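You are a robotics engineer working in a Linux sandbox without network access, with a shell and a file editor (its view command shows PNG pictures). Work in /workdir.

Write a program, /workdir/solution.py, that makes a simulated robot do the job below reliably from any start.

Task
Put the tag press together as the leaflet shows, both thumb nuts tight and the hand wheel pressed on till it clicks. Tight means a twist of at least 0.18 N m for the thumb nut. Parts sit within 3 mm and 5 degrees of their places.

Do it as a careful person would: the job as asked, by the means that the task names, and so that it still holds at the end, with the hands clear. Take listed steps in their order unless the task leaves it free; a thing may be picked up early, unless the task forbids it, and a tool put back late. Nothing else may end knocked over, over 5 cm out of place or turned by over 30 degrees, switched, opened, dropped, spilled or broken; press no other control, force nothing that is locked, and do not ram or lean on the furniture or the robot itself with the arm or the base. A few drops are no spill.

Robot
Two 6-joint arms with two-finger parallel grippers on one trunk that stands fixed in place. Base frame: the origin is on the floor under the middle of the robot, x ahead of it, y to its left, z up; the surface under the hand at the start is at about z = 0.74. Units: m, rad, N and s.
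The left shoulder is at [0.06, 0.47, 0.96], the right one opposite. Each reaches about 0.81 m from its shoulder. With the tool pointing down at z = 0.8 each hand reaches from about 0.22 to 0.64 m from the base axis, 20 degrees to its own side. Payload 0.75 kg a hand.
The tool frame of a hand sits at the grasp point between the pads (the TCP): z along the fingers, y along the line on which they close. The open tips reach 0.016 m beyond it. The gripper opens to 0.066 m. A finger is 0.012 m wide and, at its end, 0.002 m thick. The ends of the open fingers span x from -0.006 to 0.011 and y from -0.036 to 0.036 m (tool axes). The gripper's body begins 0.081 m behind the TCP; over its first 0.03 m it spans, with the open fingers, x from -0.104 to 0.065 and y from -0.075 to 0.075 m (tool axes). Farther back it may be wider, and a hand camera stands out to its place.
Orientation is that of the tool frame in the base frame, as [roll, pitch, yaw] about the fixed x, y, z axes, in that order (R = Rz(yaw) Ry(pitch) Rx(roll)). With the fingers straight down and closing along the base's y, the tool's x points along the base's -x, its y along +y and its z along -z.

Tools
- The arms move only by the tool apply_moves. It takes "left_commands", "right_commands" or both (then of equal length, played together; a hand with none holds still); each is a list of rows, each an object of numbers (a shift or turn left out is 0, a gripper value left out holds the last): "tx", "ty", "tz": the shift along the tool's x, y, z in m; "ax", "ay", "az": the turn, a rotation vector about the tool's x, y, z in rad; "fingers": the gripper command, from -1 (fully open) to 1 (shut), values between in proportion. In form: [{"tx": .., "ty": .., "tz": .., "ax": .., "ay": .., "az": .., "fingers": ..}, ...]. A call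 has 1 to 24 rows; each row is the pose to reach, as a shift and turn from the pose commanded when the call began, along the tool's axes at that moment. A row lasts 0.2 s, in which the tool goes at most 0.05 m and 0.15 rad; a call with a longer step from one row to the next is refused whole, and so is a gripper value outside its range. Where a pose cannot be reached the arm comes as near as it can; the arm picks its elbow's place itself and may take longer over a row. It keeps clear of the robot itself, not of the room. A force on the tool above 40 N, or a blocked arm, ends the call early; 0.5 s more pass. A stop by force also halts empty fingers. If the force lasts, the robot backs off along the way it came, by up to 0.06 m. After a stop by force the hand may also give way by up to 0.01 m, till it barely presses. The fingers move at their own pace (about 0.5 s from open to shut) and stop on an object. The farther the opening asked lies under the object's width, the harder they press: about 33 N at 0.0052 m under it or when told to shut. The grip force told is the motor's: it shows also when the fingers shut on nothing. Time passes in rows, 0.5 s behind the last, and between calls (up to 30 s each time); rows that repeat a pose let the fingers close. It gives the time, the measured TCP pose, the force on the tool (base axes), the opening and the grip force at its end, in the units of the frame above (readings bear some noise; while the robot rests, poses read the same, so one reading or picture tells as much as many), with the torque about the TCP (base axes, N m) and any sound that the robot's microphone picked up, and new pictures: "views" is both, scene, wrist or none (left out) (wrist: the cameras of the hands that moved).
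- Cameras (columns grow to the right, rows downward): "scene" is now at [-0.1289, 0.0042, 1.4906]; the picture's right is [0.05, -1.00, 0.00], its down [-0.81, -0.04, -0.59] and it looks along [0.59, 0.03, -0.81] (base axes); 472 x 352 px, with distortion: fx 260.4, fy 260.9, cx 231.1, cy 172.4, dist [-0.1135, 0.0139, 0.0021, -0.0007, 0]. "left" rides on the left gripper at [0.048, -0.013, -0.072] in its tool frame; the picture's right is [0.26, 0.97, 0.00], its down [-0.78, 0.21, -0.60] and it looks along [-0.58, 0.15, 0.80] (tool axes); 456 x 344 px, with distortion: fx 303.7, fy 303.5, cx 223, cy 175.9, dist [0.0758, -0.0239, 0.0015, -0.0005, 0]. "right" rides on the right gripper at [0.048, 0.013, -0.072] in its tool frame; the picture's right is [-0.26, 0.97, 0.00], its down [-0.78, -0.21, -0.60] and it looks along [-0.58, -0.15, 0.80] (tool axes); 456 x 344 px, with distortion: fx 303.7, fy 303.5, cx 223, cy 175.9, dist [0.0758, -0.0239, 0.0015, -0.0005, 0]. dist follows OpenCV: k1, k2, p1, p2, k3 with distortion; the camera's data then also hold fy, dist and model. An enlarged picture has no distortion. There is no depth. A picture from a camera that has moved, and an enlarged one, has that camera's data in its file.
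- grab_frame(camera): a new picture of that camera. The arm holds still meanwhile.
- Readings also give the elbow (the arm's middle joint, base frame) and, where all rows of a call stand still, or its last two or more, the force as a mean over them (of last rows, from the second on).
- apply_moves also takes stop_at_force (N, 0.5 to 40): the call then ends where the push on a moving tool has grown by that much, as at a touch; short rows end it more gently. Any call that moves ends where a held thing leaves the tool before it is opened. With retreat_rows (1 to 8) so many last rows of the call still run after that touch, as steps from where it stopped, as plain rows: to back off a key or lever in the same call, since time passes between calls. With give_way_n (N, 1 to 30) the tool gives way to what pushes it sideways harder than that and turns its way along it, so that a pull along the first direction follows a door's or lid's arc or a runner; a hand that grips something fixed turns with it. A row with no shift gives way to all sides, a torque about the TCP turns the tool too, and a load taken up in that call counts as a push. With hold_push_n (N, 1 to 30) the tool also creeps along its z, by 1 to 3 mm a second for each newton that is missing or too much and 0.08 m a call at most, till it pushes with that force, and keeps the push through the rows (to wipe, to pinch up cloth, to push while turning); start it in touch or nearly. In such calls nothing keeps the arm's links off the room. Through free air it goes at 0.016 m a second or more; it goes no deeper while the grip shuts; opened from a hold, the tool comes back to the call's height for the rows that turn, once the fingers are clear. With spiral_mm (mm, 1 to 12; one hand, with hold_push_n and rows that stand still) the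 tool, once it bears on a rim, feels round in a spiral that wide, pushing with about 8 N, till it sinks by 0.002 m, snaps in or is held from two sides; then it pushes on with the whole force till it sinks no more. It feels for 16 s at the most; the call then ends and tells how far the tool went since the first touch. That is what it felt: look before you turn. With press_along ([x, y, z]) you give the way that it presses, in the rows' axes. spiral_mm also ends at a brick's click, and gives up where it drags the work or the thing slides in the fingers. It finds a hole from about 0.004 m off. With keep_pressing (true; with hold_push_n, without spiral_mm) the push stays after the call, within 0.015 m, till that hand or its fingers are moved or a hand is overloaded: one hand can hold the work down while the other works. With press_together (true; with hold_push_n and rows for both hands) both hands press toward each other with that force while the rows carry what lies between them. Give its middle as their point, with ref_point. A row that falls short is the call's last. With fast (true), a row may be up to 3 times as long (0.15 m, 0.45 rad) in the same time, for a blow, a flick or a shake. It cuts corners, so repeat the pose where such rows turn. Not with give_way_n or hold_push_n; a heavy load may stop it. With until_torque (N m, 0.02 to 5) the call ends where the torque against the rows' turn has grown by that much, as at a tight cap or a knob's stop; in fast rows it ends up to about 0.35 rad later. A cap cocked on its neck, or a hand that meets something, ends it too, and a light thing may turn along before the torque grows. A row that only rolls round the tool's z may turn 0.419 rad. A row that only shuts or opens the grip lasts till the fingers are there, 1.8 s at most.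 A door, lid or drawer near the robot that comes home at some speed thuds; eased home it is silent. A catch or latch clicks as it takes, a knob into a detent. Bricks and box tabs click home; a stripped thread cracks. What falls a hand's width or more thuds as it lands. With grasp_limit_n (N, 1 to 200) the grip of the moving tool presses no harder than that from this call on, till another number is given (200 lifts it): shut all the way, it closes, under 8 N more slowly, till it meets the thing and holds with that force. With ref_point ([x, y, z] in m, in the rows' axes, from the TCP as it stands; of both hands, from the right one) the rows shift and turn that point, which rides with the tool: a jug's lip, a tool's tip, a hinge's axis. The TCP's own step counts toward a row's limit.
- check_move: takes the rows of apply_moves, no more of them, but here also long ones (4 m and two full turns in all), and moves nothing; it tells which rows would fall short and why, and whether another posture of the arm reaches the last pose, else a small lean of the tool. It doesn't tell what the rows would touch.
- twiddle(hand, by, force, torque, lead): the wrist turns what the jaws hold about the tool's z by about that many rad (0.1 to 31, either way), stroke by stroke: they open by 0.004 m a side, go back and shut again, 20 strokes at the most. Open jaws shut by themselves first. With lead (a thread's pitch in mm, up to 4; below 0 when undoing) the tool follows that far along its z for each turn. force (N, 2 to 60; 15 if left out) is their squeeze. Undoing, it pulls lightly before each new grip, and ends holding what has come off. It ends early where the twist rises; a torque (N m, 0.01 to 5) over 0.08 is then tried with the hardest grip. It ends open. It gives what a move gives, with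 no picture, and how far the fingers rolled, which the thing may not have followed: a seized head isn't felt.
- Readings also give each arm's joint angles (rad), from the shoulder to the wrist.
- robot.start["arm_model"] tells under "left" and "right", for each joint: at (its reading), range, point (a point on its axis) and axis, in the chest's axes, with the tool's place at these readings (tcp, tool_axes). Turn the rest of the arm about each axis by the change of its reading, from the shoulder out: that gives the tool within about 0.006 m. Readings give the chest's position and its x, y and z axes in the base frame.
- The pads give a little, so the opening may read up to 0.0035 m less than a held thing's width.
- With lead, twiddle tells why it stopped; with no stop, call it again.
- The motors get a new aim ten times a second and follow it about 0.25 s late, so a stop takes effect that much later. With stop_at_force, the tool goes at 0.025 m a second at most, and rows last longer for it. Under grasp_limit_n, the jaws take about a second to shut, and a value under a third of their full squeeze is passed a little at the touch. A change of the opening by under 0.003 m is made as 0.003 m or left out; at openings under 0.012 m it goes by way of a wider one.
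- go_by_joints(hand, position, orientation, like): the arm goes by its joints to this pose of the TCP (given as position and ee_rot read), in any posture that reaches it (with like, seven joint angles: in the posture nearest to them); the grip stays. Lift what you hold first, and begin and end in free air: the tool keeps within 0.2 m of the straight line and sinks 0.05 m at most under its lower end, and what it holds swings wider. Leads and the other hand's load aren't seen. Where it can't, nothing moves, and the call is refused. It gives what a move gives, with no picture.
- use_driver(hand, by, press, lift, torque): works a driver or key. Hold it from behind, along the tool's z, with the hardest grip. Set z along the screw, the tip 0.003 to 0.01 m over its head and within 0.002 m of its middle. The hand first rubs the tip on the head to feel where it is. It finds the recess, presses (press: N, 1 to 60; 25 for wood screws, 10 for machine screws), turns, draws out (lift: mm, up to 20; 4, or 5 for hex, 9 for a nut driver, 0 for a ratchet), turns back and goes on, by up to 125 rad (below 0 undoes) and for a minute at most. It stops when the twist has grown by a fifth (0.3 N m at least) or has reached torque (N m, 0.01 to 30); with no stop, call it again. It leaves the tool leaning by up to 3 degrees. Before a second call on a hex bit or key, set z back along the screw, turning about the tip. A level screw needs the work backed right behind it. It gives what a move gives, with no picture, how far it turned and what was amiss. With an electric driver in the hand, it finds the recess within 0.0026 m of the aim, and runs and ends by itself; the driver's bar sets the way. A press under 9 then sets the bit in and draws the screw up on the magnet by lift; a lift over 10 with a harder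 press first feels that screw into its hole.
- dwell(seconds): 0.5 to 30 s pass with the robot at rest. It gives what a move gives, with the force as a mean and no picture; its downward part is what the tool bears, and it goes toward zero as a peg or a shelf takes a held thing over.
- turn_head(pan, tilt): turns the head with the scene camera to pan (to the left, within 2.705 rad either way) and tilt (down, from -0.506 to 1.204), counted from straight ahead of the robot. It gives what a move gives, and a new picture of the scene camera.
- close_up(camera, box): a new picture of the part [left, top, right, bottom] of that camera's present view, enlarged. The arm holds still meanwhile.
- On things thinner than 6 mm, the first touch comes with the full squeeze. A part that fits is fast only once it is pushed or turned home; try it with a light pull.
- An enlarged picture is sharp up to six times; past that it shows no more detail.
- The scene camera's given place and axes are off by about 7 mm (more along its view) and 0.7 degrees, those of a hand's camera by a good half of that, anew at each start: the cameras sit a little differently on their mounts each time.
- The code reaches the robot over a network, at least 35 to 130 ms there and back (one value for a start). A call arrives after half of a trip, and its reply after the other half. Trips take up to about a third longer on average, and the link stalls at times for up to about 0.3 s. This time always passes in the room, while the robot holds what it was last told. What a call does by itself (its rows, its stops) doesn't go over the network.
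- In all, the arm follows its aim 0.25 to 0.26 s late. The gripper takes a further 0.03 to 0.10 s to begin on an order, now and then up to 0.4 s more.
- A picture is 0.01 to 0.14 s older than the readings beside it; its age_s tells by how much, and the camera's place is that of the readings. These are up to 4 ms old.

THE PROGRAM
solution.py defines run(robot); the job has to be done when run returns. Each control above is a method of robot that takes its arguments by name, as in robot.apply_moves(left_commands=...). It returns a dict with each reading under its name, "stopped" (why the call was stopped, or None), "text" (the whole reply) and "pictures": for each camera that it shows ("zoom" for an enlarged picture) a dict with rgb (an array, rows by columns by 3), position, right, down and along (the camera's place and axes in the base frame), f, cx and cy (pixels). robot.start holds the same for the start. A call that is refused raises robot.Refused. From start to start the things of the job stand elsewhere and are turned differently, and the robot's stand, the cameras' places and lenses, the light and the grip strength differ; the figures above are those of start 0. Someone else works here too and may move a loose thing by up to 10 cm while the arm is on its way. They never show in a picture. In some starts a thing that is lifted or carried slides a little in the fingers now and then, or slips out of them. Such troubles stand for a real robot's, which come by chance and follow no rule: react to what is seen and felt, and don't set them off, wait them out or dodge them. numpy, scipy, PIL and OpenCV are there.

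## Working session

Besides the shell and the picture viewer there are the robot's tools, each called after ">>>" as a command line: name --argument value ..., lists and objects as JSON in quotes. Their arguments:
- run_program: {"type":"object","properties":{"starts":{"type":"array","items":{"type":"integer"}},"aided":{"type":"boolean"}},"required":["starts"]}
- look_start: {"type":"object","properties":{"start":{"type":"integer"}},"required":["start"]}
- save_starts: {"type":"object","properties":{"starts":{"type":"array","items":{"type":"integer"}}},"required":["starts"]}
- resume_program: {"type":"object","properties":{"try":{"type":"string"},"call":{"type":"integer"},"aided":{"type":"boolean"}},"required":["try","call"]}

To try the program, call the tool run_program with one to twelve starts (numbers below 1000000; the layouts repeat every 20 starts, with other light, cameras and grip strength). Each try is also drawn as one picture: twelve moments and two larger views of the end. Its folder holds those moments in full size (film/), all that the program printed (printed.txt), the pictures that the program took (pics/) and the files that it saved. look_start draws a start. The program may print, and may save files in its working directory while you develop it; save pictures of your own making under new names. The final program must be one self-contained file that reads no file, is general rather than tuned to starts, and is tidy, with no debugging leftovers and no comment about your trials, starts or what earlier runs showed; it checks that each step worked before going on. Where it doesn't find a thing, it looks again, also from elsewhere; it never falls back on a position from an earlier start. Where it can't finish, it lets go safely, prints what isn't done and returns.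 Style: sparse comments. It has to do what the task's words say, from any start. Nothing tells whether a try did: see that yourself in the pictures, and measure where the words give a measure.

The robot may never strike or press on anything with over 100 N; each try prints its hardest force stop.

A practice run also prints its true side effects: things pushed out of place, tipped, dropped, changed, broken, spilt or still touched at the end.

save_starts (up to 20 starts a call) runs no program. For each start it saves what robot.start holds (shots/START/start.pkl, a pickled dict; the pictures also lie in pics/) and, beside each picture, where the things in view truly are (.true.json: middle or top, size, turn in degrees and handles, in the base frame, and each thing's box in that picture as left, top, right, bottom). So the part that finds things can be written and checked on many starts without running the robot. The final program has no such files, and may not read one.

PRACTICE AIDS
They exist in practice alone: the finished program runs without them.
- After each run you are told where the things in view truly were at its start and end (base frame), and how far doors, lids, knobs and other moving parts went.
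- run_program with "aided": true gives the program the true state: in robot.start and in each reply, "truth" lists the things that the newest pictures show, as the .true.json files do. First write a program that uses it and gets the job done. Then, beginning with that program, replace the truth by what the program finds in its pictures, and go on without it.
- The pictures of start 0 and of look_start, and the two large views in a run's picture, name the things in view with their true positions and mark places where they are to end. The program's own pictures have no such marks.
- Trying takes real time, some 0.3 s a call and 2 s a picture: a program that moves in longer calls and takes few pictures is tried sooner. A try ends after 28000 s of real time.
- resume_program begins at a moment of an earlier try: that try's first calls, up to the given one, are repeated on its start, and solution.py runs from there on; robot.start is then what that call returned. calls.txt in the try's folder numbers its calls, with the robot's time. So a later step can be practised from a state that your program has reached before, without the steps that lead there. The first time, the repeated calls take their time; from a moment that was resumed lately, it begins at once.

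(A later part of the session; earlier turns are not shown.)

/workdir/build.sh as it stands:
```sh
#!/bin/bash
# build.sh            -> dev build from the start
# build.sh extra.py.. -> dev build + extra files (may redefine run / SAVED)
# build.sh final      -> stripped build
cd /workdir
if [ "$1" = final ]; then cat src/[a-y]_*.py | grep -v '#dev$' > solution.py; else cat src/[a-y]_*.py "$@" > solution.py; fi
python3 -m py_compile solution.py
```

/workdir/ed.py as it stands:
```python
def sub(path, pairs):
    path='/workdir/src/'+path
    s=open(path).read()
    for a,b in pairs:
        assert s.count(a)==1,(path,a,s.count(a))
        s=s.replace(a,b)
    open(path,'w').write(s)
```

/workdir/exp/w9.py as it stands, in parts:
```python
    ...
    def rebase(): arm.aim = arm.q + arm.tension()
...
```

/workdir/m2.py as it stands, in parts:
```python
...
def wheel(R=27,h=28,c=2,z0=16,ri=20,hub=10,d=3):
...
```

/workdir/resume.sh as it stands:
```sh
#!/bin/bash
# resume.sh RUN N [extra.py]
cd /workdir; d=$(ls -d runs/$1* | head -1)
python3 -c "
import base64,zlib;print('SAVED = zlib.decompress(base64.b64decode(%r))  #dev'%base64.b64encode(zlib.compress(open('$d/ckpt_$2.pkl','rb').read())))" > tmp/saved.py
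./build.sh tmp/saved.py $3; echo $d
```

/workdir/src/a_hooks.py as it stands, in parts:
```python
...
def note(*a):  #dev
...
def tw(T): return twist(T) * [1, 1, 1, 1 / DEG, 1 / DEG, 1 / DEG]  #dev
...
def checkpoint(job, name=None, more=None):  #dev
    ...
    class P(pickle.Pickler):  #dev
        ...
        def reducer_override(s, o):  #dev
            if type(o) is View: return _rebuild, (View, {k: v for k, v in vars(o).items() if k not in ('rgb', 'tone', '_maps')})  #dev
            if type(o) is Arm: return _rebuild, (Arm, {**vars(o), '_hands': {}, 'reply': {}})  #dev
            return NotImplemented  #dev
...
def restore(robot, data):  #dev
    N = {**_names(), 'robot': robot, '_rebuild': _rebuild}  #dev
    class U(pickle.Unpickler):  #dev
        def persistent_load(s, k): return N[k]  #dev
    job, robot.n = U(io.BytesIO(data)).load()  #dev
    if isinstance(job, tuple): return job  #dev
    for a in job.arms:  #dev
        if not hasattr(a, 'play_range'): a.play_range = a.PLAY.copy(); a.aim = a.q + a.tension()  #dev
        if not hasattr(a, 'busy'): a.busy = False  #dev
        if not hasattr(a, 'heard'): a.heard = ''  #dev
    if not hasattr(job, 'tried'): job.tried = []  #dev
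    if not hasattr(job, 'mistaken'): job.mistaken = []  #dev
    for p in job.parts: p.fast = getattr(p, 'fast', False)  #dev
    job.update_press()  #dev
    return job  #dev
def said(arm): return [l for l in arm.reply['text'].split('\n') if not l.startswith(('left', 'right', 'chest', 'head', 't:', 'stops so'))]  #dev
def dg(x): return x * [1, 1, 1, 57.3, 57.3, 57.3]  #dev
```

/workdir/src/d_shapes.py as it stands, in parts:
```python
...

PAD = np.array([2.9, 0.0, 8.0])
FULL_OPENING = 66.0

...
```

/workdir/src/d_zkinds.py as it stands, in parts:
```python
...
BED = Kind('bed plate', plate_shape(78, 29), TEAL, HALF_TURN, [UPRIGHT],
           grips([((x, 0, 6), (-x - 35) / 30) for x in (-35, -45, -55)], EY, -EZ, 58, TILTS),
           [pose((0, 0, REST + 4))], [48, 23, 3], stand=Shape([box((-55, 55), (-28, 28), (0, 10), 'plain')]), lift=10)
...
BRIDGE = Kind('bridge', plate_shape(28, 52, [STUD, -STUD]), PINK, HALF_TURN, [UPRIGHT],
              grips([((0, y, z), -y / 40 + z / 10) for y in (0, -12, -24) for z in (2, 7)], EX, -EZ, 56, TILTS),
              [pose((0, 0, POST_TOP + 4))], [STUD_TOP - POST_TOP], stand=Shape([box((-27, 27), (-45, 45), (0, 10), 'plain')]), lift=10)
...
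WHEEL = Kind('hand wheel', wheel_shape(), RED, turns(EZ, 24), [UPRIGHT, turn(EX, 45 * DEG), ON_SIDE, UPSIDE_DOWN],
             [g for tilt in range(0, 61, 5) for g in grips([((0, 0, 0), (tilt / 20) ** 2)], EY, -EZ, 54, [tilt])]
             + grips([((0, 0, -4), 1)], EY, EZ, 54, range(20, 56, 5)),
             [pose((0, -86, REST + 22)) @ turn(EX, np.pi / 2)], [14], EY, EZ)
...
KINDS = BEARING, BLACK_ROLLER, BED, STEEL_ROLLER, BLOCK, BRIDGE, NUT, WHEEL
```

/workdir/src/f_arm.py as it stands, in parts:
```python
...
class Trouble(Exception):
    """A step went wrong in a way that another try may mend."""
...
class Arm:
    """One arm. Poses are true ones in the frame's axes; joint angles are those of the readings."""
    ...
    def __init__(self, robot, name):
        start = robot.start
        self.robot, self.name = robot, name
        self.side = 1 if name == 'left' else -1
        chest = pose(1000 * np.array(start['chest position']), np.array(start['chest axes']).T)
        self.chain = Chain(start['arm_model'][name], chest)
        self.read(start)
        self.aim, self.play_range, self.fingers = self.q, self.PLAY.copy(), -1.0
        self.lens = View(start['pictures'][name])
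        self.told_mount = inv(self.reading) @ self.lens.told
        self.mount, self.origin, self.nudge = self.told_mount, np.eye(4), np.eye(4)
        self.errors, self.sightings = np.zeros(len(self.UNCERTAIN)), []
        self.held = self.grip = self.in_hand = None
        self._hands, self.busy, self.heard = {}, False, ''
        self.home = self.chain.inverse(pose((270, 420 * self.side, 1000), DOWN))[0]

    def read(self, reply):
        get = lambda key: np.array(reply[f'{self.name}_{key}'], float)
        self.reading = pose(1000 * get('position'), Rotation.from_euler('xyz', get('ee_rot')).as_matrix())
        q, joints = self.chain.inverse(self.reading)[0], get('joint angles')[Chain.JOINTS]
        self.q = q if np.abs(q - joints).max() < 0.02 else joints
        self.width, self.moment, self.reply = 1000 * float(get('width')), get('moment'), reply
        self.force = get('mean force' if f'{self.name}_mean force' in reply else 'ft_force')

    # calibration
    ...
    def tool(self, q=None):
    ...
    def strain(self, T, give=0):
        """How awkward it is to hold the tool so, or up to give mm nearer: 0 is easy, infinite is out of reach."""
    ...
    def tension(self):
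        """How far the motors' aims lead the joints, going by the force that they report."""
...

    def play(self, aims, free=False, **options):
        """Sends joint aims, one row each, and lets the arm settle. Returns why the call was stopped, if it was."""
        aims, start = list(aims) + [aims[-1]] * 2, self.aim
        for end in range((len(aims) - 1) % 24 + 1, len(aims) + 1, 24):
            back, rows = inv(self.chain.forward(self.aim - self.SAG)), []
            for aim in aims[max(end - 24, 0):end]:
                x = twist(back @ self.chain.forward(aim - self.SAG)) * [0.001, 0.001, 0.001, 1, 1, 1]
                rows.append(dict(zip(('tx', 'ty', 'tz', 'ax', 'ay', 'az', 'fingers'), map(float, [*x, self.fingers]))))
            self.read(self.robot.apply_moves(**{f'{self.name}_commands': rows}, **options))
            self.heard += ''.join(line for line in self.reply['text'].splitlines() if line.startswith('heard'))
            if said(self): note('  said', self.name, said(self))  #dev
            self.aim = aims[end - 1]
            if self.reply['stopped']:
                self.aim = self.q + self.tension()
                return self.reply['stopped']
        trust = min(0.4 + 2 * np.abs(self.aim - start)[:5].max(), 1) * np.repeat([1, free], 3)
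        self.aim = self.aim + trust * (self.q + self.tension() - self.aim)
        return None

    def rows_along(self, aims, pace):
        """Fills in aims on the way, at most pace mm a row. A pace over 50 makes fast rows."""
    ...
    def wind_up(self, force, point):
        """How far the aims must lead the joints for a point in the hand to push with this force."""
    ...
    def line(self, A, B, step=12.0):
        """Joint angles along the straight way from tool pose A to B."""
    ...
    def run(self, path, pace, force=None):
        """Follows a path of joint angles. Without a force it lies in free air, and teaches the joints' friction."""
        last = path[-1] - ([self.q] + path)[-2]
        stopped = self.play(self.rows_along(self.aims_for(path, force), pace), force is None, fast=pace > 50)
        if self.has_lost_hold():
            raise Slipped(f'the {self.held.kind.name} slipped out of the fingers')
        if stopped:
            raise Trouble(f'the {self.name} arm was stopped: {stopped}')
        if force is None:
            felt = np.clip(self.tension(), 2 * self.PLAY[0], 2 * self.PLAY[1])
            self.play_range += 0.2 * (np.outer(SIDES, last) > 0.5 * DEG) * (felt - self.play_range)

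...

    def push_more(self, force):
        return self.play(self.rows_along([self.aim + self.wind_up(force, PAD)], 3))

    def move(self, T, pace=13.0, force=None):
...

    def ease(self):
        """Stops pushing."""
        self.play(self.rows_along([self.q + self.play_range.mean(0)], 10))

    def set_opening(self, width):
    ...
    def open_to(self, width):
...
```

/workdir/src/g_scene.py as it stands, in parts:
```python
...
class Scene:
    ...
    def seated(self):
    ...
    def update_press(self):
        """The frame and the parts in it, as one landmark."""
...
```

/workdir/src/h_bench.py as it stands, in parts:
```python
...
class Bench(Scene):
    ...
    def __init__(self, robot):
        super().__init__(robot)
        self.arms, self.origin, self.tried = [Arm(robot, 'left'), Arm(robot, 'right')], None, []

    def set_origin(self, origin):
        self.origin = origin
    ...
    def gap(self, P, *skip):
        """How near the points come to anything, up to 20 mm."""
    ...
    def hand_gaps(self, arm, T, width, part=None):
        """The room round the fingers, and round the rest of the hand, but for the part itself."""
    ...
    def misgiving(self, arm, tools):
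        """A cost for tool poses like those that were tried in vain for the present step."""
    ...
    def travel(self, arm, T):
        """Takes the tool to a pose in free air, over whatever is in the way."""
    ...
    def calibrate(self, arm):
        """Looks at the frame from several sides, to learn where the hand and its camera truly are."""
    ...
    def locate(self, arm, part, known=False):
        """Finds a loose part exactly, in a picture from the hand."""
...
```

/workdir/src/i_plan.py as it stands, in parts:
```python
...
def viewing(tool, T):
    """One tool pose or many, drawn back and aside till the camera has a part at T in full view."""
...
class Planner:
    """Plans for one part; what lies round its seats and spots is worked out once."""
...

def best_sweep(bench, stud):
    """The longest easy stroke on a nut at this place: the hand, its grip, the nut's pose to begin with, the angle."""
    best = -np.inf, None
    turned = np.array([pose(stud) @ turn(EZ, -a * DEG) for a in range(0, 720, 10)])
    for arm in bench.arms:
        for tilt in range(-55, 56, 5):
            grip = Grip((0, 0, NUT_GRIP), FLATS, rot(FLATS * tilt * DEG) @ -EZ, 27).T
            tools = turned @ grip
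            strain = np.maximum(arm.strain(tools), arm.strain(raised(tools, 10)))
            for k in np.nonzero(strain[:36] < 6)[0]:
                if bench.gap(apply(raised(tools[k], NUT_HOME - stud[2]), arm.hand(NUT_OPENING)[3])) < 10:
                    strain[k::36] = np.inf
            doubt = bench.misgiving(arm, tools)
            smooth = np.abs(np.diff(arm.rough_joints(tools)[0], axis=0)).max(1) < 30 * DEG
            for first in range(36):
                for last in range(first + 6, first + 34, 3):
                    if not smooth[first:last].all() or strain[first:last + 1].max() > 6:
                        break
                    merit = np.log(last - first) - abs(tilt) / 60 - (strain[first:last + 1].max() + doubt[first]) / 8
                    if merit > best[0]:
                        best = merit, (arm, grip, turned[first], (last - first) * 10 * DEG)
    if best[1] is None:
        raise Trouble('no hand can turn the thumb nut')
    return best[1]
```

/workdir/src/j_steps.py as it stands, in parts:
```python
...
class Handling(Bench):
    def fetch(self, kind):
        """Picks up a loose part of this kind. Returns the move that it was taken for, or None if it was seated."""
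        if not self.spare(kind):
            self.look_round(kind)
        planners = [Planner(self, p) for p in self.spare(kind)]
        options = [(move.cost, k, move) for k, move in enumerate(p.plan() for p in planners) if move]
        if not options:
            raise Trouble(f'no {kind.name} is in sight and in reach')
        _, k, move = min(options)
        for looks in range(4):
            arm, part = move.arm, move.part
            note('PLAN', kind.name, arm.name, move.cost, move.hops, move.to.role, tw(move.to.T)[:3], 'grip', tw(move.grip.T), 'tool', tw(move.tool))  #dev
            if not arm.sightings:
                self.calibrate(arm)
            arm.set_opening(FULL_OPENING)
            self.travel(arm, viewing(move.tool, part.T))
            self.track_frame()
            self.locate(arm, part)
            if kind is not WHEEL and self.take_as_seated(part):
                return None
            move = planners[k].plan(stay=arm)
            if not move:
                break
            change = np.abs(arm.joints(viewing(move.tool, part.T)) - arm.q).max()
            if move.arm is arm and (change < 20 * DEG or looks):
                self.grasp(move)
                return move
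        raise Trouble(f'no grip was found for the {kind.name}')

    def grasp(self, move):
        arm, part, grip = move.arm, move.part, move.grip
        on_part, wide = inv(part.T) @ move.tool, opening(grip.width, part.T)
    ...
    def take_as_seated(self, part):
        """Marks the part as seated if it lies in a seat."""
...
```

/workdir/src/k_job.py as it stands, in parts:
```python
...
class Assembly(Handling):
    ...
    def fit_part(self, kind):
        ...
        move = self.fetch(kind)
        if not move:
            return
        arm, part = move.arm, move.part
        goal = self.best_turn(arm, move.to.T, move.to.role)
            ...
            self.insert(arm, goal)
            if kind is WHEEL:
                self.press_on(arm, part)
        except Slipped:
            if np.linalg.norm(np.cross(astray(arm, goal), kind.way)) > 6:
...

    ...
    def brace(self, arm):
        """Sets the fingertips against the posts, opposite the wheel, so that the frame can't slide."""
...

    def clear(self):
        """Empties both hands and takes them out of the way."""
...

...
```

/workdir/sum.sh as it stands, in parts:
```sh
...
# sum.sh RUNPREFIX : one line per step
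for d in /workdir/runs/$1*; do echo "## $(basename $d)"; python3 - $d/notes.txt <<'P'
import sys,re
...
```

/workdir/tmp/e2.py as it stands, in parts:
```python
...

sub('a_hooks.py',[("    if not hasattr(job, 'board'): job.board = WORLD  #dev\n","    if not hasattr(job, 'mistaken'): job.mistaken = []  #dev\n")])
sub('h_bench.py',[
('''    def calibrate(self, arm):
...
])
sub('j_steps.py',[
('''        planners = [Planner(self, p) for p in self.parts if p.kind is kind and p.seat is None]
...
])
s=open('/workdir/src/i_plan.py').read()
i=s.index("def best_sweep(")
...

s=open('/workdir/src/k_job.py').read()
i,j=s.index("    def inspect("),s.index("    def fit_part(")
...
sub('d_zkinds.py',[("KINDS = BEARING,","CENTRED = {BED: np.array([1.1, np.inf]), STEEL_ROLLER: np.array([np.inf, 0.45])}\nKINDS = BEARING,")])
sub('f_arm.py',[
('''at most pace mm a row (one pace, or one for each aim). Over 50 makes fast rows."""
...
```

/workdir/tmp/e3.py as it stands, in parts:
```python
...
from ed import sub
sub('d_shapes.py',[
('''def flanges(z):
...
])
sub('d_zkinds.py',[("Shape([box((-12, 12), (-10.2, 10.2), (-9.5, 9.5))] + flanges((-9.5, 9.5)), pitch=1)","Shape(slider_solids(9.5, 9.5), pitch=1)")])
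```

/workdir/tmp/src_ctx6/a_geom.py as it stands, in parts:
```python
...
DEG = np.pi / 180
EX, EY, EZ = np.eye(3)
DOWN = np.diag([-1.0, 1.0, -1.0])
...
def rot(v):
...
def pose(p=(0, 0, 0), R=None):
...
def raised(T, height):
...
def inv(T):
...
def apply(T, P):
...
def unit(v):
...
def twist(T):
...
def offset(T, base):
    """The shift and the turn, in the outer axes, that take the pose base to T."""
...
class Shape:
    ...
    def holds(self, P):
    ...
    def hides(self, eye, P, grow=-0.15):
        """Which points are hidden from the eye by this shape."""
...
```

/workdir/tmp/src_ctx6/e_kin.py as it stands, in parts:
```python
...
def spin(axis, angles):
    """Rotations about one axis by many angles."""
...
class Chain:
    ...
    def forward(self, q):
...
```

```bash
cd /workdir && cp -r src tmp/src_ctx7
python3 - <<'E'
from ed import sub
sub('f_arm.py',[
("""        self.force = get('mean force' if f'{self.name}_mean force' in reply else 'ft_force')
""","""        steady = f'{self.name}_mean force' in reply and not reply['stopped']
        self.force = get('mean force' if steady else 'ft_force')
"""),
("""            if self.reply['stopped']:
                self.aim = self.q + self.tension()
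                return self.reply['stopped']
""","""            if self.reply['stopped']:
                self.rebase(self.reply)
                self.other.rebase(self.reply)
                return self.reply['stopped']
"""),
("""    def play(self, aims""","""    def rebase(self, reply):
        \"\"\"Reckons the aim anew, after the robot has changed it.\"\"\"
        self.read(reply)
        self.aim = self.q + self.tension()

    def play(self, aims"""),
("self.held = self.grip = self.in_hand = None","self.other = self.held = self.grip = self.in_hand = None"),
("""    def push_more(self, force):
        return self.play(self.rows_along([self.aim + self.wind_up(force, PAD)], 3))
""","""    def push(self, force):
        \"\"\"Pushes on what the hand touches with this force, and with none sideways.\"\"\"
        aim = self.aim + self.wind_up(force + 0 * self.force + self.origin[:3, :3] @ self.force, PAD)
        return self.play(self.rows_along([aim], 3))
"""),
])
sub('h_bench.py',[("""[Arm(robot, 'left'), Arm(robot, 'right')], None, []
""","""[Arm(robot, 'left'), Arm(robot, 'right')], None, []
        self.arms[0].other, self.arms[1].other = self.arms[::-1]
""")])
sub('a_hooks.py',[("    job.update_press()  #dev\n","    job.arms[0].other, job.arms[1].other = job.arms[::-1]  #dev\n    job.update_press()  #dev\n")])
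E
cat > exp/w10.py <<'E'
def _log(tag, arm, other, start):
    r = arm.reply
    lead = twist(inv(arm.chain.forward(arm.q)) @ arm.chain.forward(arm.aim))
    note(tag, dg(offset(arm.tool(), start)), 'ft', np.array(r[f'{arm.name}_ft_force']), 'mean', arm.force, 'M', arm.moment, 'lead', np.linalg.norm(lead[:3]), (arm.aim - arm.q) / DEG, 'other', r[f'{other.name}_ft_force'])
def push(self, force):
    aim = self.aim + self.wind_up(force + self.origin[:3, :3] @ self.force, PAD)
    T = self.chain.forward(self.aim)
    lead = twist(inv(T) @ self.chain.forward(self.aim + self.wind_up(force, PAD)))[:3]
    opt = {}
    if np.linalg.norm(lead) > 50:
        way = unit(twist(inv(T) @ self.chain.forward(self.aim + self.wind_up(0.1 * force, PAD)))[:3])
        opt = dict(hold_push_n=float(np.clip((self.origin @ T)[:3, :3] @ way @ force - 2, 1, 30)), press_along=way.tolist())
        note('   ', opt)
    s = self.play(self.rows_along([aim], 5), **opt)
    self.rebase(self.reply)
    return s
def press_on(self, arm, wheel):
    other = arm.other
    arm.busy, arm.heard = True, ''
    self.brace(other)
    start = arm.tool()
    for f in range(8, 39, 3):
        s = push(arm, f * EY); _log(f'push {f}', arm, other, start)
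        if s: break
    for _ in range(2):
        arm.ease(); _log('ease', arm, other, start); arm.rebase(arm.reply)
    wheel.fast = True
    other.play([other.aim]); other.ease()
Assembly.press_on = press_on
E
./resume.sh 033_start34 673 exp/w10.py
```

```text
runs/033_start34
```

>>> resume_program --try "033_start34" --call 673

```text
start 34: the program crashed; ended at 1312 s after 78 calls; force stops 0; side effects: none; picture: runs/035_start34/film.png
truly, at the start (base frame, m): forked bearing middle [0.362, 0.072, 0.772], turned -58.0 degrees; brass pressure block middle [0.296, -0.224, 0.755], turned 107.0 degrees; forked bearing middle [0.345, 0.125, 0.772], turned -90.0 degrees; brass pressure block middle [0.466, -0.182, 0.755], turned 114.0 degrees; black roller middle [0.415, 0.115, 0.76], turned 0.0 degrees; steel roller middle [0.475, 0.104, 0.76], turned 1.0 degrees; press bed plate middle [0.54, 0.122, 0.76], turned 0.0 degrees; press bridge middle [0.538, -0.22, 0.76], turned -90.0 degrees; thumb nut middle [0.343, -0.308, 0.754], turned -168.0 degrees; thumb nut middle [0.312, -0.122, 0.754], turned -89.0 degrees; hand wheel middle [0.411, -0.311, 0.76], turned 6.0 degrees; tag press frame middle [0.45, -0.06, 0.807], turned -90.0 degrees; tag press board middle [0.44, -0.06, 0.748], turned -90.0 degrees; tag press leaflet middle [0.713, -0.071, 0.873], turned -94.0 degrees
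truly, at the end (base frame, m): forked bearing middle [0.448, -0.099, 0.796], turned -89.0 degrees; black roller middle [0.448, -0.056, 0.785], turned 0.0 degrees; steel roller middle [0.448, -0.067, 0.821], turned 0.0 degrees; press bed plate middle [0.449, -0.056, 0.803], turned 89.0 degrees; press bridge middle [0.449, -0.056, 0.85], turned -91.0 degrees; thumb nut middle [0.429, -0.013, 0.862], turned 93.0 degrees; thumb nut middle [0.468, -0.099, 0.862], turned -126.0 degrees; hand wheel middle [0.431, -0.216, 0.76], turned 79.0 degrees
Trying again: maximum recursion depth exceeded
Trying again: maximum recursion depth exceeded
Trying again: maximum recursion depth exceeded
Trying again: maximum recursion depth exceeded
Trying again: maximum recursion depth exceeded
Trying again: maximum recursion depth exceeded
Trying again: maximum recursion depth exceeded
Trying again: maximum recursion depth exceeded
Trying again: maximum recursion depth exceeded
Trying again: maximum recursion depth exceeded
Trying again: maximum recursion depth exceeded
Trying again: maximum recursion depth exceeded
Trying again: maximum recursion depth exceeded
Traceback (most recent call last):
  File "solution.py", line 2051, in run
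    if SAVED: return restore(robot, SAVED).work()  #dev
                     ~~~~~~~~~~~~~~~~~~~~~~~~~~^^
  File "solution.py", line 2038, in work
    checkpoint(self)  #dev
    ~~~~~~~~~~^^^^^^
  File "solution.py", line 247, in checkpoint
    with open(f'ckpt_{job.robot.n}.pkl', 'wb') as f: P(f).dump((job, job.robot.n))  #dev
                                                     ~~~~~~~~~^^^^^^^^^^^^^^^^^^^^
RecursionError: maximum recursion depth exceeded
```

```bash
cd /workdir && ./build.sh && sed -n '/^brace/,$p' $(ls -d runs/*|tail -1)/notes.txt | cut -c1-250
```

```text
(no output)
```

```bash
cd /workdir && sed -i "s/'_hands': {}, 'reply': {}})/'_hands': {}, 'reply': {}, 'other': None})/" src/a_hooks.py && ./resume.sh 033_start34 673 exp/w10.py
```

```text
runs/033_start34
```

>>> resume_program --try "033_start34" --call 673

```text
start 34: the program ran to its end; ended at 1359 s after 63 calls; force stops 0; side effects: none; picture: runs/036_start34/film.png
truly, at the start (base frame, m): forked bearing middle [0.362, 0.072, 0.772], turned -58.0 degrees; brass pressure block middle [0.296, -0.224, 0.755], turned 107.0 degrees; forked bearing middle [0.345, 0.125, 0.772], turned -90.0 degrees; brass pressure block middle [0.466, -0.182, 0.755], turned 114.0 degrees; black roller middle [0.415, 0.115, 0.76], turned 0.0 degrees; steel roller middle [0.475, 0.104, 0.76], turned 1.0 degrees; press bed plate middle [0.54, 0.122, 0.76], turned 0.0 degrees; press bridge middle [0.538, -0.22, 0.76], turned -90.0 degrees; thumb nut middle [0.343, -0.308, 0.754], turned -168.0 degrees; thumb nut middle [0.312, -0.122, 0.754], turned -89.0 degrees; hand wheel middle [0.411, -0.311, 0.76], turned 6.0 degrees; tag press frame middle [0.45, -0.06, 0.807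], turned -90.0 degrees; tag press board middle [0.44, -0.06, 0.748], turned -90.0 degrees; tag press leaflet middle [0.713, -0.071, 0.873], turned -94.0 degrees
truly, at the end (base frame, m): forked bearing middle [0.448, -0.099, 0.796], turned -91.0 degrees; brass pressure block middle [0.448, -0.099, 0.835], turned 90.0 degrees; forked bearing middle [0.448, -0.013, 0.796], turned -90.0 degrees; brass pressure block middle [0.449, -0.013, 0.835], turned 90.0 degrees; black roller middle [0.448, -0.056, 0.785], turned 0.0 degrees; steel roller middle [0.448, -0.065, 0.821], turned 0.0 degrees; press bed plate middle [0.449, -0.056, 0.803], turned 89.0 degrees; press bridge middle [0.449, -0.056, 0.85], turned -91.0 degrees; thumb nut middle [0.429, -0.013, 0.862], turned 93.0 degrees; thumb nut middle [0.468, -0.099, 0.862], turned -126.0 degrees; hand wheel middle [0.447, -0.135, 0.82], turned 3.0 degrees; tea towel middle [0.643, 0.377, 0.762], its own corners [[0.779, 0.391, 0.741], [0.659, 0.439, 0.741], [0.516, 0.293, 0.741], [0.623, 0.43, 0.77]], 20% lying open
The press is assembled.
```

```bash
cd /workdir && ./build.sh && sed -n '/^brace/,$p' $(ls -d runs/*|tail -1)/notes.txt | cut -c1-250
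```

```text
brace [  0.    67.64  81.8   94.15 -94.15  49.01] [ 1.2  -1.52 -1.94  0.29  0.12  0.05] [-8.91 17.08  2.87]
push 8 [-0.89  0.06  1.52  0.56 -0.02  0.61] ft [ 4.6 -6.5 -4.3] mean [ 3.95 -7.23 -3.85] M [-0.52 -0.03 -0.41] lead 24.77 [ 2.63 -0.55 -0.03 -0.07  1.03  0.09] other [-9.3, 16.4, 2.7]
push 11 [-0.39  0.33  0.42  0.21 -0.06  0.48] ft [ -4.5 -11.3   2.9] mean [ -3.41 -11.21   2.38] M [ 0.01 -0.02 -0.15] lead 27.20 [ 3.17  0.03 -0.62 -0.06  0.09  0.07] other [-7.5, 18.3, 2.0]
push 14 [-0.59  0.44  0.52  0.24 -0.06  0.59] ft [  4.  -13.9  -3.2] mean [  2.96 -13.46  -2.36] M [-0.48 -0.01 -0.37] lead 40.14 [ 4.48 -0.46 -0.26 -0.06  0.94  0.02] other [-7.5, 15.9, 2.6]
push 17 [-0.49  0.73  0.41  0.17 -0.12  0.49] ft [ -3.1 -16.5   1.2] mean [ -1.96 -16.94   1.44] M [-0.15 -0.07 -0.06] lead 44.01 [ 5.09 -0.14 -0.71  0.01  0.26  0.22] other [-8.1, 16.9, 2.3]
    {'hold_push_n': 13.102793069371529, 'press_along': [0.07260070235461721, 0.5549996318387681, 0.8286763823568686]}
push 20 [-0.59  1.02  0.51  0.19 -0.12  0.49] ft [  0.2 -21.8  -0.5] mean [  0.01 -21.03  -0.88] M [-0.37  0.   -0.33] lead 57.54 [ 6.56 -0.49 -0.77 -0.07  0.76 -0.01] other [-5.0, 15.5, 1.6]
    {'hold_push_n': 14.93926526311667, 'press_along': [0.0731924327186778, 0.5518466046041967, 0.8307275081392276]}
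  said right ['stopped in row 4 (right hand): the arm was blocked; the commanded pose is now the measured one']
push 23 [ 0.11  0.42  0.31  0.14 -0.12  0.27] ft [ 0.9  0.4 -2.1] mean [ 0.9  0.4 -2.1] M [ 0.12 -0.09 -0.02] lead 2.18 [-0.04 -0.3  -0.01 -0.03 -0.16  0.29] other [-1.6, 1.7, -0.5]
ease [ 0.21  0.43  0.71  0.27 -0.41  0.25] ft [ 1.2  1.2 -0.5] mean [ 1.12 -0.01  0.21] M [-0.21  0.07  0.  ] lead 0.92 [ 0.11 -0.07 -0.   -0.05 -0.09  0.35] other [-0.9, 0.6, -0.6]
ease [ 0.31  0.53  0.71  0.27 -0.3   0.25] ft [-3.8 -2.4  0.3] mean [-2.64 -1.25  0.27] M [ 0.04 -0.08  0.  ] lead 2.29 [ 0.11 -0.16 -0.18  0.01  0.02 -0.08] other [-0.6, 0.4, -1.0]
CHECKPOINT 727 t 1340.00 cpu 9.22 08:28:45
travel left [-180.9   475.61  254.11   -1.12  177.45    1.42] height 0
travel right [-176.33 -364.13  251.04   -2.86  178.47   -0.09] height 0
```

```bash
cd /workdir && python3 - <<'E'
from ed import sub
sub('f_arm.py',[
("""        \"\"\"Pushes on what the hand touches with this force, and with none sideways.\"\"\"
        aim = self.aim + self.wind_up(force + 0 * self.force + self.origin[:3, :3] @ self.force, PAD)
        return self.play(self.rows_along([aim], 3))
""","""        \"\"\"Pushes on what the hand touches with this force, and eases off what it feels sideways.\"\"\"
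        missing, way = force + self.origin[:3, :3] @ self.force, unit(force)
        missing = 0.4 * missing + 0.6 * (missing @ way) * way
        return self.play(self.rows_along([self.aim + self.wind_up(missing, PAD)], 46))
""")])
E
cat > exp/w11.py <<'E'
def _log(tag, arm, other, start):
    r = arm.reply
    lead = twist(inv(arm.chain.forward(arm.q)) @ arm.chain.forward(arm.aim))
    note(tag, dg(offset(arm.tool(), start)), 'mean', arm.force, 'M', arm.moment, 'lead', np.linalg.norm(lead[:3]), (arm.aim - arm.q)[0] / DEG, 'other', r[f'{other.name}_ft_force'])
def press_on(self, arm, wheel):
    other = arm.other
    arm.busy, arm.heard = True, ''
    self.brace(other)
    start = arm.tool()
    s = None
    for f in (8, 12, 16, 19, 22, 25, 28, 31, 34, 37):
        if s:
            other.push(-14 * EY); _log('brace', arm, other, start)
            for g in (14, 21): arm.push(g * EY); _log(f' push {g}', arm, other, start)
        s = arm.push(f * EY); _log(f'push {f}', arm, other, start)
    arm.ease(); _log('ease', arm, other, start)
    wheel.fast = True
    other.play([other.aim]); other.ease()
Assembly.press_on = press_on
E
./resume.sh 033_start34 673 exp/w11.py
```

```text
runs/033_start34
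```

>>> resume_program --try "033_start34" --call 673

```text
start 34: the program ran to its end; ended at 1363 s after 71 calls; force stops 0; side effects: none; picture: runs/037_start34/film.png
truly, at the start (base frame, m): forked bearing middle [0.362, 0.072, 0.772], turned -58.0 degrees; brass pressure block middle [0.296, -0.224, 0.755], turned 107.0 degrees; forked bearing middle [0.345, 0.125, 0.772], turned -90.0 degrees; brass pressure block middle [0.466, -0.182, 0.755], turned 114.0 degrees; black roller middle [0.415, 0.115, 0.76], turned 0.0 degrees; steel roller middle [0.475, 0.104, 0.76], turned 1.0 degrees; press bed plate middle [0.54, 0.122, 0.76], turned 0.0 degrees; press bridge middle [0.538, -0.22, 0.76], turned -90.0 degrees; thumb nut middle [0.343, -0.308, 0.754], turned -168.0 degrees; thumb nut middle [0.312, -0.122, 0.754], turned -89.0 degrees; hand wheel middle [0.411, -0.311, 0.76], turned 6.0 degrees; tag press frame middle [0.45, -0.06, 0.807], turned -90.0 degrees; tag press board middle [0.44, -0.06, 0.748], turned -90.0 degrees; tag press leaflet middle [0.713, -0.071, 0.873], turned -94.0 degrees
truly, at the end (base frame, m): forked bearing middle [0.448, -0.1, 0.796], turned -90.0 degrees; brass pressure block middle [0.448, -0.099, 0.835], turned 89.0 degrees; forked bearing middle [0.449, -0.013, 0.796], turned -90.0 degrees; brass pressure block middle [0.449, -0.013, 0.835], turned 90.0 degrees; black roller middle [0.448, -0.057, 0.785], turned 0.0 degrees; steel roller middle [0.449, -0.066, 0.821], turned 0.0 degrees; press bed plate middle [0.449, -0.056, 0.803], turned 89.0 degrees; press bridge middle [0.449, -0.057, 0.85], turned -91.0 degrees; thumb nut middle [0.429, -0.013, 0.862], turned 93.0 degrees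; thumb nut middle [0.468, -0.1, 0.862], turned -126.0 degrees; hand wheel middle [0.449, -0.134, 0.821], turned 0.0 degrees; tea towel middle [0.643, 0.377, 0.762], its own corners [[0.779, 0.391, 0.741], [0.659, 0.439, 0.741], [0.516, 0.293, 0.741], [0.623, 0.43, 0.77]], 20% lying open
The press is assembled.
```

```bash
cd /workdir && ./build.sh && sed -n '/^brace/,$p' $(ls -d runs/*|tail -1)/notes.txt | cut -c1-200
```

```text
brace [  0.    67.64  81.8   94.15 -94.15  49.01] [ 1.25 -1.78 -1.92  0.28  0.12 -0.21] [-9.07 18.03  3.74]
push 8 [-1.4   0.54  0.71  0.41  0.1   0.51] mean [-3.71 -7.98  2.48] M [-0.36 -0.07 -0.09] lead 19.36 2.25 other [-8.5, 17.7, 3.9]
push 12 [-1.69  0.64  0.62  0.44  0.1   0.68] mean [ -2.43 -11.75   0.69] M [-0.47 -0.08 -0.34] lead 32.34 3.66 other [-7.4, 17.4, 3.9]
push 16 [-2.19  0.85  0.62  0.44  0.16  0.91] mean [ -2.59 -16.37   0.22] M [-0.4  -0.08 -0.31] lead 44.41 5.05 other [-7.0, 15.9, 3.6]
push 19 [-2.4   1.14  0.42  0.44  0.16  0.91] mean [  2.17 -17.85  -1.61] M [-0.41 -0.08 -0.14] lead 52.89 5.94 other [-6.7, 17.0, 3.6]
push 22 [-2.4   1.54  0.51  0.49  0.1   0.84] mean [  2.03 -21.53  -1.83] M [-0.21  0.05 -0.13] lead 60.78 6.92 other [-6.2, 16.5, 1.9]
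  said right ['stopped in row 3 (right hand): the arm was blocked; the commanded pose is now the measured one']
push 25 [-1.49  0.75  0.62  0.37 -0.01  0.8 ] mean [ 1.9  0.4 -1.7] M [ 0.07 -0.05  0.  ] lead 0.84 0.05 other [-1.7, 0.5, -0.6]
brace [-1.49  0.75  0.62  0.37 -0.01  0.8 ] mean [ 1.9  0.4 -1.7] M [ 0.07 -0.05  0.  ] lead 0.84 0.05 other [-1.7, 0.5, -0.6]
 push 14 [-0.79  1.04  0.52  0.36  0.04  0.63] mean [ -0.59 -15.33   0.15] M [-0.13  0.01  0.18] lead 38.48 4.52 other [-2.6, 18.4, 0.5]
 push 21 [-0.79  1.14  0.32  0.31  0.1   0.58] mean [ -0.95 -21.7   -0.1 ] M [-0.11  0.03  0.15] lead 55.56 6.48 other [-3.2, 19.0, 0.8]
  said right ['heard: snap', 'stopped in row 3 (right hand): the arm was blocked; the commanded pose is now the measured one']
push 28 [-1.2   1.72 -0.19  0.2   0.11  0.6 ] mean [ 0.   1.  -1.2] M [-0.01 -0.1  -0.07] lead 3.42 -0.31 other [-2.2, 1.0, -0.7]
brace [-1.2   1.72 -0.19  0.2   0.11  0.6 ] mean [ 0.   1.  -1.2] M [-0.01 -0.1  -0.07] lead 3.42 -0.31 other [-2.2, 1.0, -0.7]
 push 14 [-0.9   1.62  0.01  0.21  0.11  0.54] mean [ -0.89 -15.76   0.53] M [-0.27  0.09 -0.23] lead 39.59 4.61 other [-4.3, 20.1, 0.3]
 push 21 [-0.8   2.12 -0.19  0.21 -0.01  0.54] mean [ -1.12 -21.49   0.18] M [-0.23  0.04 -0.07] lead 55.49 6.41 other [-5.0, 19.7, 0.8]
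  said right ['stopped in row 3 (right hand): the arm was blocked; the commanded pose is now the measured one']
push 31 [-0.59  2.12 -0.19  0.18 -0.01  0.54] mean [ 0.4  0.9 -0.9] M [-0.08 -0.04 -0.11] lead 2.45 -0.24 other [-0.5, 1.4, -0.1]
brace [-0.59  2.12 -0.19  0.18 -0.01  0.54] mean [ 0.4  0.9 -0.9] M [-0.08 -0.04 -0.11] lead 2.45 -0.24 other [-0.5, 1.4, -0.1]
 push 14 [-0.5   2.01 -0.19  0.14 -0.    0.43] mean [ -0.76 -16.31   0.32] M [-0.16 -0.02  0.1 ] lead 40.66 4.71 other [0.7, 13.8, -1.0]
 push 21 [-0.5   2.01 -0.09  0.14 -0.    0.43] mean [ -4.02 -22.12   2.05] M [-0.08 -0.01 -0.2 ] lead 54.97 6.36 other [0.3, 14.9, -1.9]
  said right ['stopped in row 3 (right hand): the arm was blocked; the commanded pose is now the measured one']
push 34 [-0.39  2.02 -0.09  0.15 -0.    0.55] mean [ 0.3  1.  -0.9] M [-0.08 -0.06 -0.04] lead 2.82 -0.28 other [-2.2, 0.5, -0.1]
brace [-0.39  2.02 -0.09  0.15 -0.    0.55] mean [ 0.3  1.  -0.9] M [-0.08 -0.06 -0.04] lead 2.82 -0.28 other [-2.2, 0.5, -0.1]
 push 14 [-0.29  1.53  0.12  0.15 -0.    0.55] mean [ -2.54 -16.72   1.86] M [-0.19  0.    0.11] lead 40.31 4.72 other [-2.1, 17.6, -0.3]
 push 21 [-0.29  1.52  0.11  0.11 -0.    0.44] mean [  0.35 -20.99  -1.7 ] M [-0.13 -0.02 -0.06] lead 55.93 6.43 other [-2.3, 19.0, 0.1]
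  said right ['stopped in row 3 (right hand): the arm was blocked; the commanded pose is now the measured one']
push 37 [-0.2   1.61  0.11  0.08 -0.12  0.39] mean [ 2.   1.2 -1.4] M [-0.06 -0.07 -0.06] lead 1.61 -0.19 other [-0.8, 0.8, -0.9]
ease [-0.19  1.62  0.11  0.09 -0.12  0.56] mean [-1.63 -1.78  0.26] M [ 0.08 -0.01  0.08] lead 2.39 0.23 other [-1.0, 0.3, -0.2]
CHECKPOINT 735 t 1343.10 cpu 7.89 08:34:28
travel left [-181.1   475.46  254.42   -1.18  177.42    1.41] height 100
travel right [-176.34 -364.12  250.96   -2.85  178.48   -0.09] height 0
```

```bash
cd /workdir && python3 - <<'E'
from ed import sub
import re
s=open('src/k_job.py').read()
a=s.index("    def press_on(self"); b=s.index("    def clear(self)")
s=s[:a]+'''    def press_on(self, arm, wheel):
        """Pushes the wheel harder and harder, till it clicks. A stop lets both hands off, so they push anew."""
        other = arm.other
        self.brace(other)
        start, stopped, arm.heard, other.heard = arm.tool(), None, '', ''
        for force in (8, 12, 16, 19, 22, 25, 28, 31, 34, 37):
            if stopped:
                other.push(-13 * EY)
                arm.push(17 * EY)
            stopped = arm.push(force * EY)
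            note('  press', dg(offset(arm.tool(), start)), arm.force, arm.reply[f'{other.name}_ft_force'], force)  #dev
            wheel.fast = any(sound in arm.heard + other.heard for sound in ('snap', 'click'))
            if wheel.fast or (arm.tool() - start)[1, 3] > 16:
                break
        arm.ease()
        other.play([other.aim])
        other.ease()
        if not wheel.fast:
            raise Trouble('the hand wheel did not click')

'''+s[b:]
s=s.replace("""            if kind is WHEEL:
                self.press_on(arm, part)""","""            if kind is WHEEL:
                arm.busy = True
                self.press_on(arm, part)""")
open('src/k_job.py','w').write(s)
sub('d_zkinds.py',[
("for x in (-35, -45, -55)], EY","for x in (-35, -45, -55)] + [((x, 0, 6), 2) for x in (0, -20, -67)],\n                 EY"),
("for y in (0, -12, -24) for z in (2, 7)], EX","for y in (0, -12, -24) for z in (2, 7)] + [((0, y, 7), 2) for y in (-36, -46)],\n                    EX"),
])
sub('i_plan.py',[("""def best_sweep(""",'''def clear_ways(bench, part):
    """Shifts that would slide a part into the open, the best first."""
    P, ways = apply(part.T, part.kind.points[::2]), []
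    least = min(bench.gap(P + 2 * EZ, part), 0) - 0.7
    for way in spin(EZ, np.arange(24) * 15 * DEG) @ EX:
        for length in range(5, 91, 5):
            Q = P + length * way
            if bench.gap(Q + 2 * EZ, part) < least:
                break
            room = min(bench.gap(Q * [1, 1, 0] + 14 * EZ, part), 14)
            remote = np.linalg.norm(np.abs(Q.mean(0)[:2] + (40, 0)) - (0, 120))
            if length >= 25:
                ways.append((remote / 25 + length / 40 - room, length * way))
    return [shift for _, shift in sorted(ways, key=lambda w: w[0])]


def best_drag(bench, part):
    """A hand, its pose with the shut fingertips on top of a part, and the shift that draws the part into the open."""
    shape, back = part.kind.shape, inv(part.T)
    P = apply(part.T, part.kind.points)
    P = P[~shape.hides(apply(back, part.T[:3, 3] + 1000 * EZ), part.kind.points)
          & np.all([shape.holds(apply(back, P + (x, y, -4))) for x in (-3, 3) for y in (-3, 3)], 0)]
    P = P[np.unique(np.round(P / 12), axis=0, return_index=True)[1]]
    leans = [np.eye(3)] + [rot(axis * a * DEG) for axis in spin(EZ, np.arange(8) * 45 * DEG) @ EX for a in (20, 40, 55)]
    tools = np.array([pose(p, lean @ R @ DOWN) @ pose(-TIP) for p in P for lean in leans
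                      for R in spin(EZ, np.arange(8) * 45 * DEG)]).reshape(-1, 4, 4)
    awkward = np.linalg.norm((tools @ pose(TIP) - part.T)[:, :2, 3], axis=1) / 15 + 3 * (1 + tools[:, 2, 2])
    for shift in clear_ways(bench, part)[:60:6] if len(tools) else []:
        costs = np.array([awkward + bench.misgiving(arm, tools) + np.maximum(arm.strain(raised(tools, 15)), arm.strain(pose(shift) @ tools))
                          for arm in bench.arms])
        for a, k in zip(*np.unravel_index(np.argsort(costs, axis=None)[:400], costs.shape)):
            arm, T = bench.arms[a], tools[k]
            if np.isfinite(costs[a, k]) and all(min(bench.hand_gaps(arm, pose(s) @ T, 0, part)) > 2.5
                                                for s in (0 * shift, 15 * EZ, shift / 2, shift)):
                return arm, T, shift
    raise Trouble(f'the {part.kind.name} lies where no hand gets at it')


def best_sweep(''')])
sub('d_shapes.py',[("PAD = np.array([2.9, 0.0, 8.0])\n","PAD, TIP = np.array([2.9, 0.0, 8.0]), np.array([2.9, 0.0, 16.0])\n")])
sub('j_steps.py',[
("""        if not options:
            raise Trouble(f'no {kind.name} is in sight and in reach')
""","""        if not planners:
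            raise Trouble(f'no {kind.name} is in sight')
        if not options:
            return self.drag_clear(planners[0].part)
"""),
("""            if not move:
                break
""","""            if not move:
                return self.drag_clear(part)
"""),
("or None if it was seated.","if it was taken."),
("""    def grasp(self, move):""",'''    def drag_clear(self, part):
        """Draws a part that can't be gripped where it lies into the open, under the shut fingertips."""
        for look in (True, False):
            arm, tool, shift = best_drag(self, part)
            note('DRAG', arm.name, tw(tool), shift)  #dev
            if not arm.sightings:
                self.calibrate(arm)
            if look:
                arm.set_opening(FULL_OPENING)
                self.travel(arm, viewing(tool, part.T))
                self.locate(arm, part)
                if self.take_as_seated(part):
                    return
        self.tried.append((arm, tool))
        arm.open_to(0)
        self.travel(arm, raised(tool, 15))
        arm.move(tool, 4, -6 * EZ)
        arm.move(pose(shift) @ tool, 4, 4 * unit(shift) - 6 * EZ)
        note('  dragged', dg(offset(arm.tool(), tool)), arm.force)  #dev
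        arm.move(raised(arm.tool(), 25), 7, 0 * EZ)
        raise Trouble(f'the {part.kind.name} had to be drawn clear first')

    def grasp(self, move):'''),
])
E
./build.sh && cat > exp/dr1.py <<'E'
for _k in (BRIDGE,): _k.grips_all = _k.grips
_n = [0]
_plan = Planner.plan
def plan(self, stay=None):
    if self.part.kind is BRIDGE and stay and _n[0] == 0:
        _n[0] += 1; m = _plan(self, stay); note('WOULD', m and (m.cost, m.hops, tw(m.grip.T))); return None
    return _plan(self, stay)
Planner.plan = plan
_next = Assembly.next_step
def next_step(self):
    return None if any(p.kind is BRIDGE for p in self.seated()) else _next(self)
Assembly.next_step = next_step
E
sed -i 's/^    job.update_press()  #dev/    job.update_press()  #dev/' src/a_hooks.py; ./resume.sh 033_start42 338 exp/dr1.py
```

```text
runs/033_start42
```

>>> resume_program --try "033_start42" --call 338

```text
start 42: the program ran to its end; ended at 773 s after 74 calls; force stops 0; side effects: none; picture: runs/038_start42/film.png
truly, at the start (base frame, m): forked bearing middle [0.356, 0.051, 0.772], turned 178.0 degrees; brass pressure block middle [0.305, -0.271, 0.755], turned 177.0 degrees; forked bearing middle [0.347, 0.176, 0.772], turned -148.0 degrees; brass pressure block middle [0.33, -0.224, 0.755], turned -72.0 degrees; black roller middle [0.415, 0.115, 0.76], turned 0.0 degrees; steel roller middle [0.475, 0.105, 0.76], turned 1.0 degrees; press bed plate middle [0.54, 0.122, 0.76], turned 0.0 degrees; press bridge middle [0.538, -0.22, 0.76], turned -90.0 degrees; thumb nut middle [0.316, -0.033, 0.754], turned 29.0 degrees; thumb nut middle [0.435, -0.237, 0.754], turned -8.0 degrees; hand wheel middle [0.347, -0.337, 0.76], turned 80.0 degrees; tag press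 frame middle [0.45, -0.06, 0.807], turned -90.0 degrees; tag press board middle [0.44, -0.06, 0.748], turned -90.0 degrees; tag press leaflet middle [0.73, -0.064, 0.873], turned -84.0 degrees; tea towel middle [0.643, 0.377, 0.762], its own corners [[0.779, 0.391, 0.741], [0.659, 0.439, 0.741], [0.516, 0.293, 0.741], [0.623, 0.431, 0.77]], 20% lying open
truly, at the end (base frame, m): forked bearing middle [0.451, -0.103, 0.796], turned 90.0 degrees; brass pressure block middle [0.451, -0.016, 0.835], turned -90.0 degrees; forked bearing middle [0.451, -0.016, 0.796], turned 90.0 degrees; brass pressure block middle [0.45, -0.103, 0.835], turned -90.0 degrees; black roller middle [0.451, -0.06, 0.785], turned 180.0 degrees; steel roller middle [0.451, -0.071, 0.821], turned 0.0 degrees; press bed plate middle [0.451, -0.06, 0.803], turned 90.0 degrees; press bridge middle [0.45, -0.06, 0.85], turned -90.0 degrees; thumb nut middle [0.316, -0.033, 0.754], turned 29.0 degrees; thumb nut middle [0.435, -0.237, 0.754], turned -8.0 degrees; hand wheel middle [0.347, -0.337, 0.76], turned 80.0 degrees; tea towel middle [0.643, 0.377, 0.762], its own corners [[0.779, 0.391, 0.741], [0.659, 0.439, 0.741], [0.516, 0.293, 0.741], [0.623, 0.431, 0.77]], 20% lying open
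Trying again: the bridge had to be drawn clear first
The press is assembled.
```

```bash
cd /workdir && ./build.sh && grep -E "PLAN|DRAG|dragged|WOULD|TROUBLE|survey bridge|_locate|home|GRASP|Error|File" $(ls -d runs/*|tail -1)/notes.txt | cut -c1-200 | head -50
```

```text
survey bridge 0.26 136 [112.94 -35.14   6.47   6.23   3.69 168.69] 
survey bridge 0.26 136 [112.94 -35.14   6.47   6.23   3.69 168.69] 
survey bridge 0.26 136 [112.88 -35.11   6.47   6.09   3.72 168.76] 
survey bridge 0.26 136 [112.88 -35.11   6.47   6.09   3.72 168.76] 
survey bridge 0.36 208 [111.31 -34.3   14.03  12.25  -6.1  167.99] taken
PLAN bridge right 7.56 1 seat [  0.   0. 104.] grip [   0.    -30.96   11.89 -107.28 -107.28  -33.83] tool [ 106.64  -65.59   24.   -115.27  -89.65  -32.18]
  [s015_locate] 0.84 207 [ 2.1 -0.6 -3.5 -5.5  5.2  1.1]
WOULD (np.float64(20.17567261452264), 1, array([  0.        , -53.99243961,   9.92077199, -97.52452938,
DRAG right [111.35 -37.02  29.7   65.11 157.19  27.72] [  6.47 -24.15   0.  ]
  [s016_locate] 0.83 163 [ 0.3  0.6 -0.7  0.8  0.1 -0.1]
DRAG right [123.23 -38.83  26.32  65.11 157.19  27.72] [  6.47 -24.15   0.  ]
  dragged [  8.88 -33.4   -2.64  -1.19   0.33   0.11] [10.08  8.76  1.7 ]
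TROUBLE the bridge had to be drawn clear first 
survey bridge 0.65 134 [117.41 -44.11   4.01  -1.12  -0.46 171.41] taken
survey bridge 0.63 136 [109.59 -42.34  12.36   1.03   1.4  170.09] 
PLAN bridge right 8.80 1 seat [  0.   0. 104.] grip [   0.    -50.25   14.37 -122.05 -122.05  -10.68] tool [ 109.72  -93.85   18.06 -131.33 -113.12  -12.62]
  [s020_locate] 0.84 124 [-1.2 -0.3  0.7 -0.3  0.9 -0.3]
  [s021_locate] 0.85 83 [ 0.2  0.4 -0.1  0.1 -0.2  0. ]
GRASP bridge miss [ 0.4   1.21 -1.71  0.11  0.01  0.03] after [ 1.    1.62 -1.72 -0.15  0.12  0.13] width 55.60 56 32.70
  home 1 0.76 [-0.3  -0.31] aimed [0. 0.]
```

```bash
cd /workdir && python3 - <<'E'
from ed import sub
sub('j_steps.py',[
("""        arm.move(tool, 4, -6 * EZ)
        arm.move(pose(shift) @ tool, 4, 4 * unit(shift) - 6 * EZ)
""","""        arm.move(tool, 4, -4 * EZ)
        arm.wipe(pose(shift) @ tool, 4)
"""),])
sub('f_arm.py',[("""    def ease(self):""",'''    def wipe(self, T, force):
        """Goes to a pose while bearing down with this force."""
        rows = [self.aim] * 4 + self.rows_along([self.aim + q - self.q for q in self.line(self.tool(), T)], 6)
        self.play(rows, hold_push_n=force, press_along=(-T[2, :3]).tolist())
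        self.rebase(self.reply)

    def ease(self):''')])
E
cat > exp/drop.py <<'E'
_rng = np.random.default_rng(int(time.time() * 1000) % 2 ** 32)
_todo = [KINDS[i] for i in _rng.choice(8, 4, replace=False)]
_play, _left = Arm.play, {}
def play(self, aims, free=False, **options):
    part = self.held
    if part and part.kind in _todo and len(aims) > 1:
        if _left.get('part') is not part: _left.update(part=part, n=int(_rng.integers(3, 32)))
        if _left['n'] < len(aims):
            _todo.remove(part.kind)
            _play(self, aims[:_left['n'] + 1], free, **options)
            note('TROUBLE INJECT', part.kind.name, 'at', tw(self.tool() @ self.in_hand)[:3].round())
            self.set_opening(self.grip.width + 10); _play(self, [self.aim] * 3)
            self.set_opening(0); _play(self, [self.aim] * 2)
            return 'the held thing left the tool'
        _left['n'] -= len(aims)
    return _play(self, aims, free, **options)
Arm.play = play
def tighten(self, nut): nut.fast = True
Assembly.tighten = tighten
E
./build.sh exp/drop.py; cat > sumd.sh <<'E'
#!/bin/bash
# sumd.sh RUNPREFIX : troubles only
for d in /workdir/runs/$1*; do echo "## $(basename $d)"; grep -E "^TROUBLE|^NOT SEATED|^=====|^CHECKPOINT" $d/notes.txt | python3 -c "
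import sys
out=[];ck=''
for l in sys.stdin:
    if l.startswith('CHECK'): ck=l.split()[1]
    elif l.startswith('TROUBLE') or l.startswith('NOT'):
        t=l.replace('TROUBLE ','').strip()[:70]
        if 'slipped out' in t and out and 'INJECT' in out[-1][1]: continue
        if out and out[-1][1]==t: out[-1][2]+=1
        else: out.append([ck,t,1])
print(' '.join(('\n' if 'INJECT' in t else '| ')+f'{c}:{t}'+(f' x{n}' if n>1 else '') for c,t,n in out))
"; tail -1 $d/printed.txt; done
E
chmod +x sumd.sh
```

```text
(no output)
```

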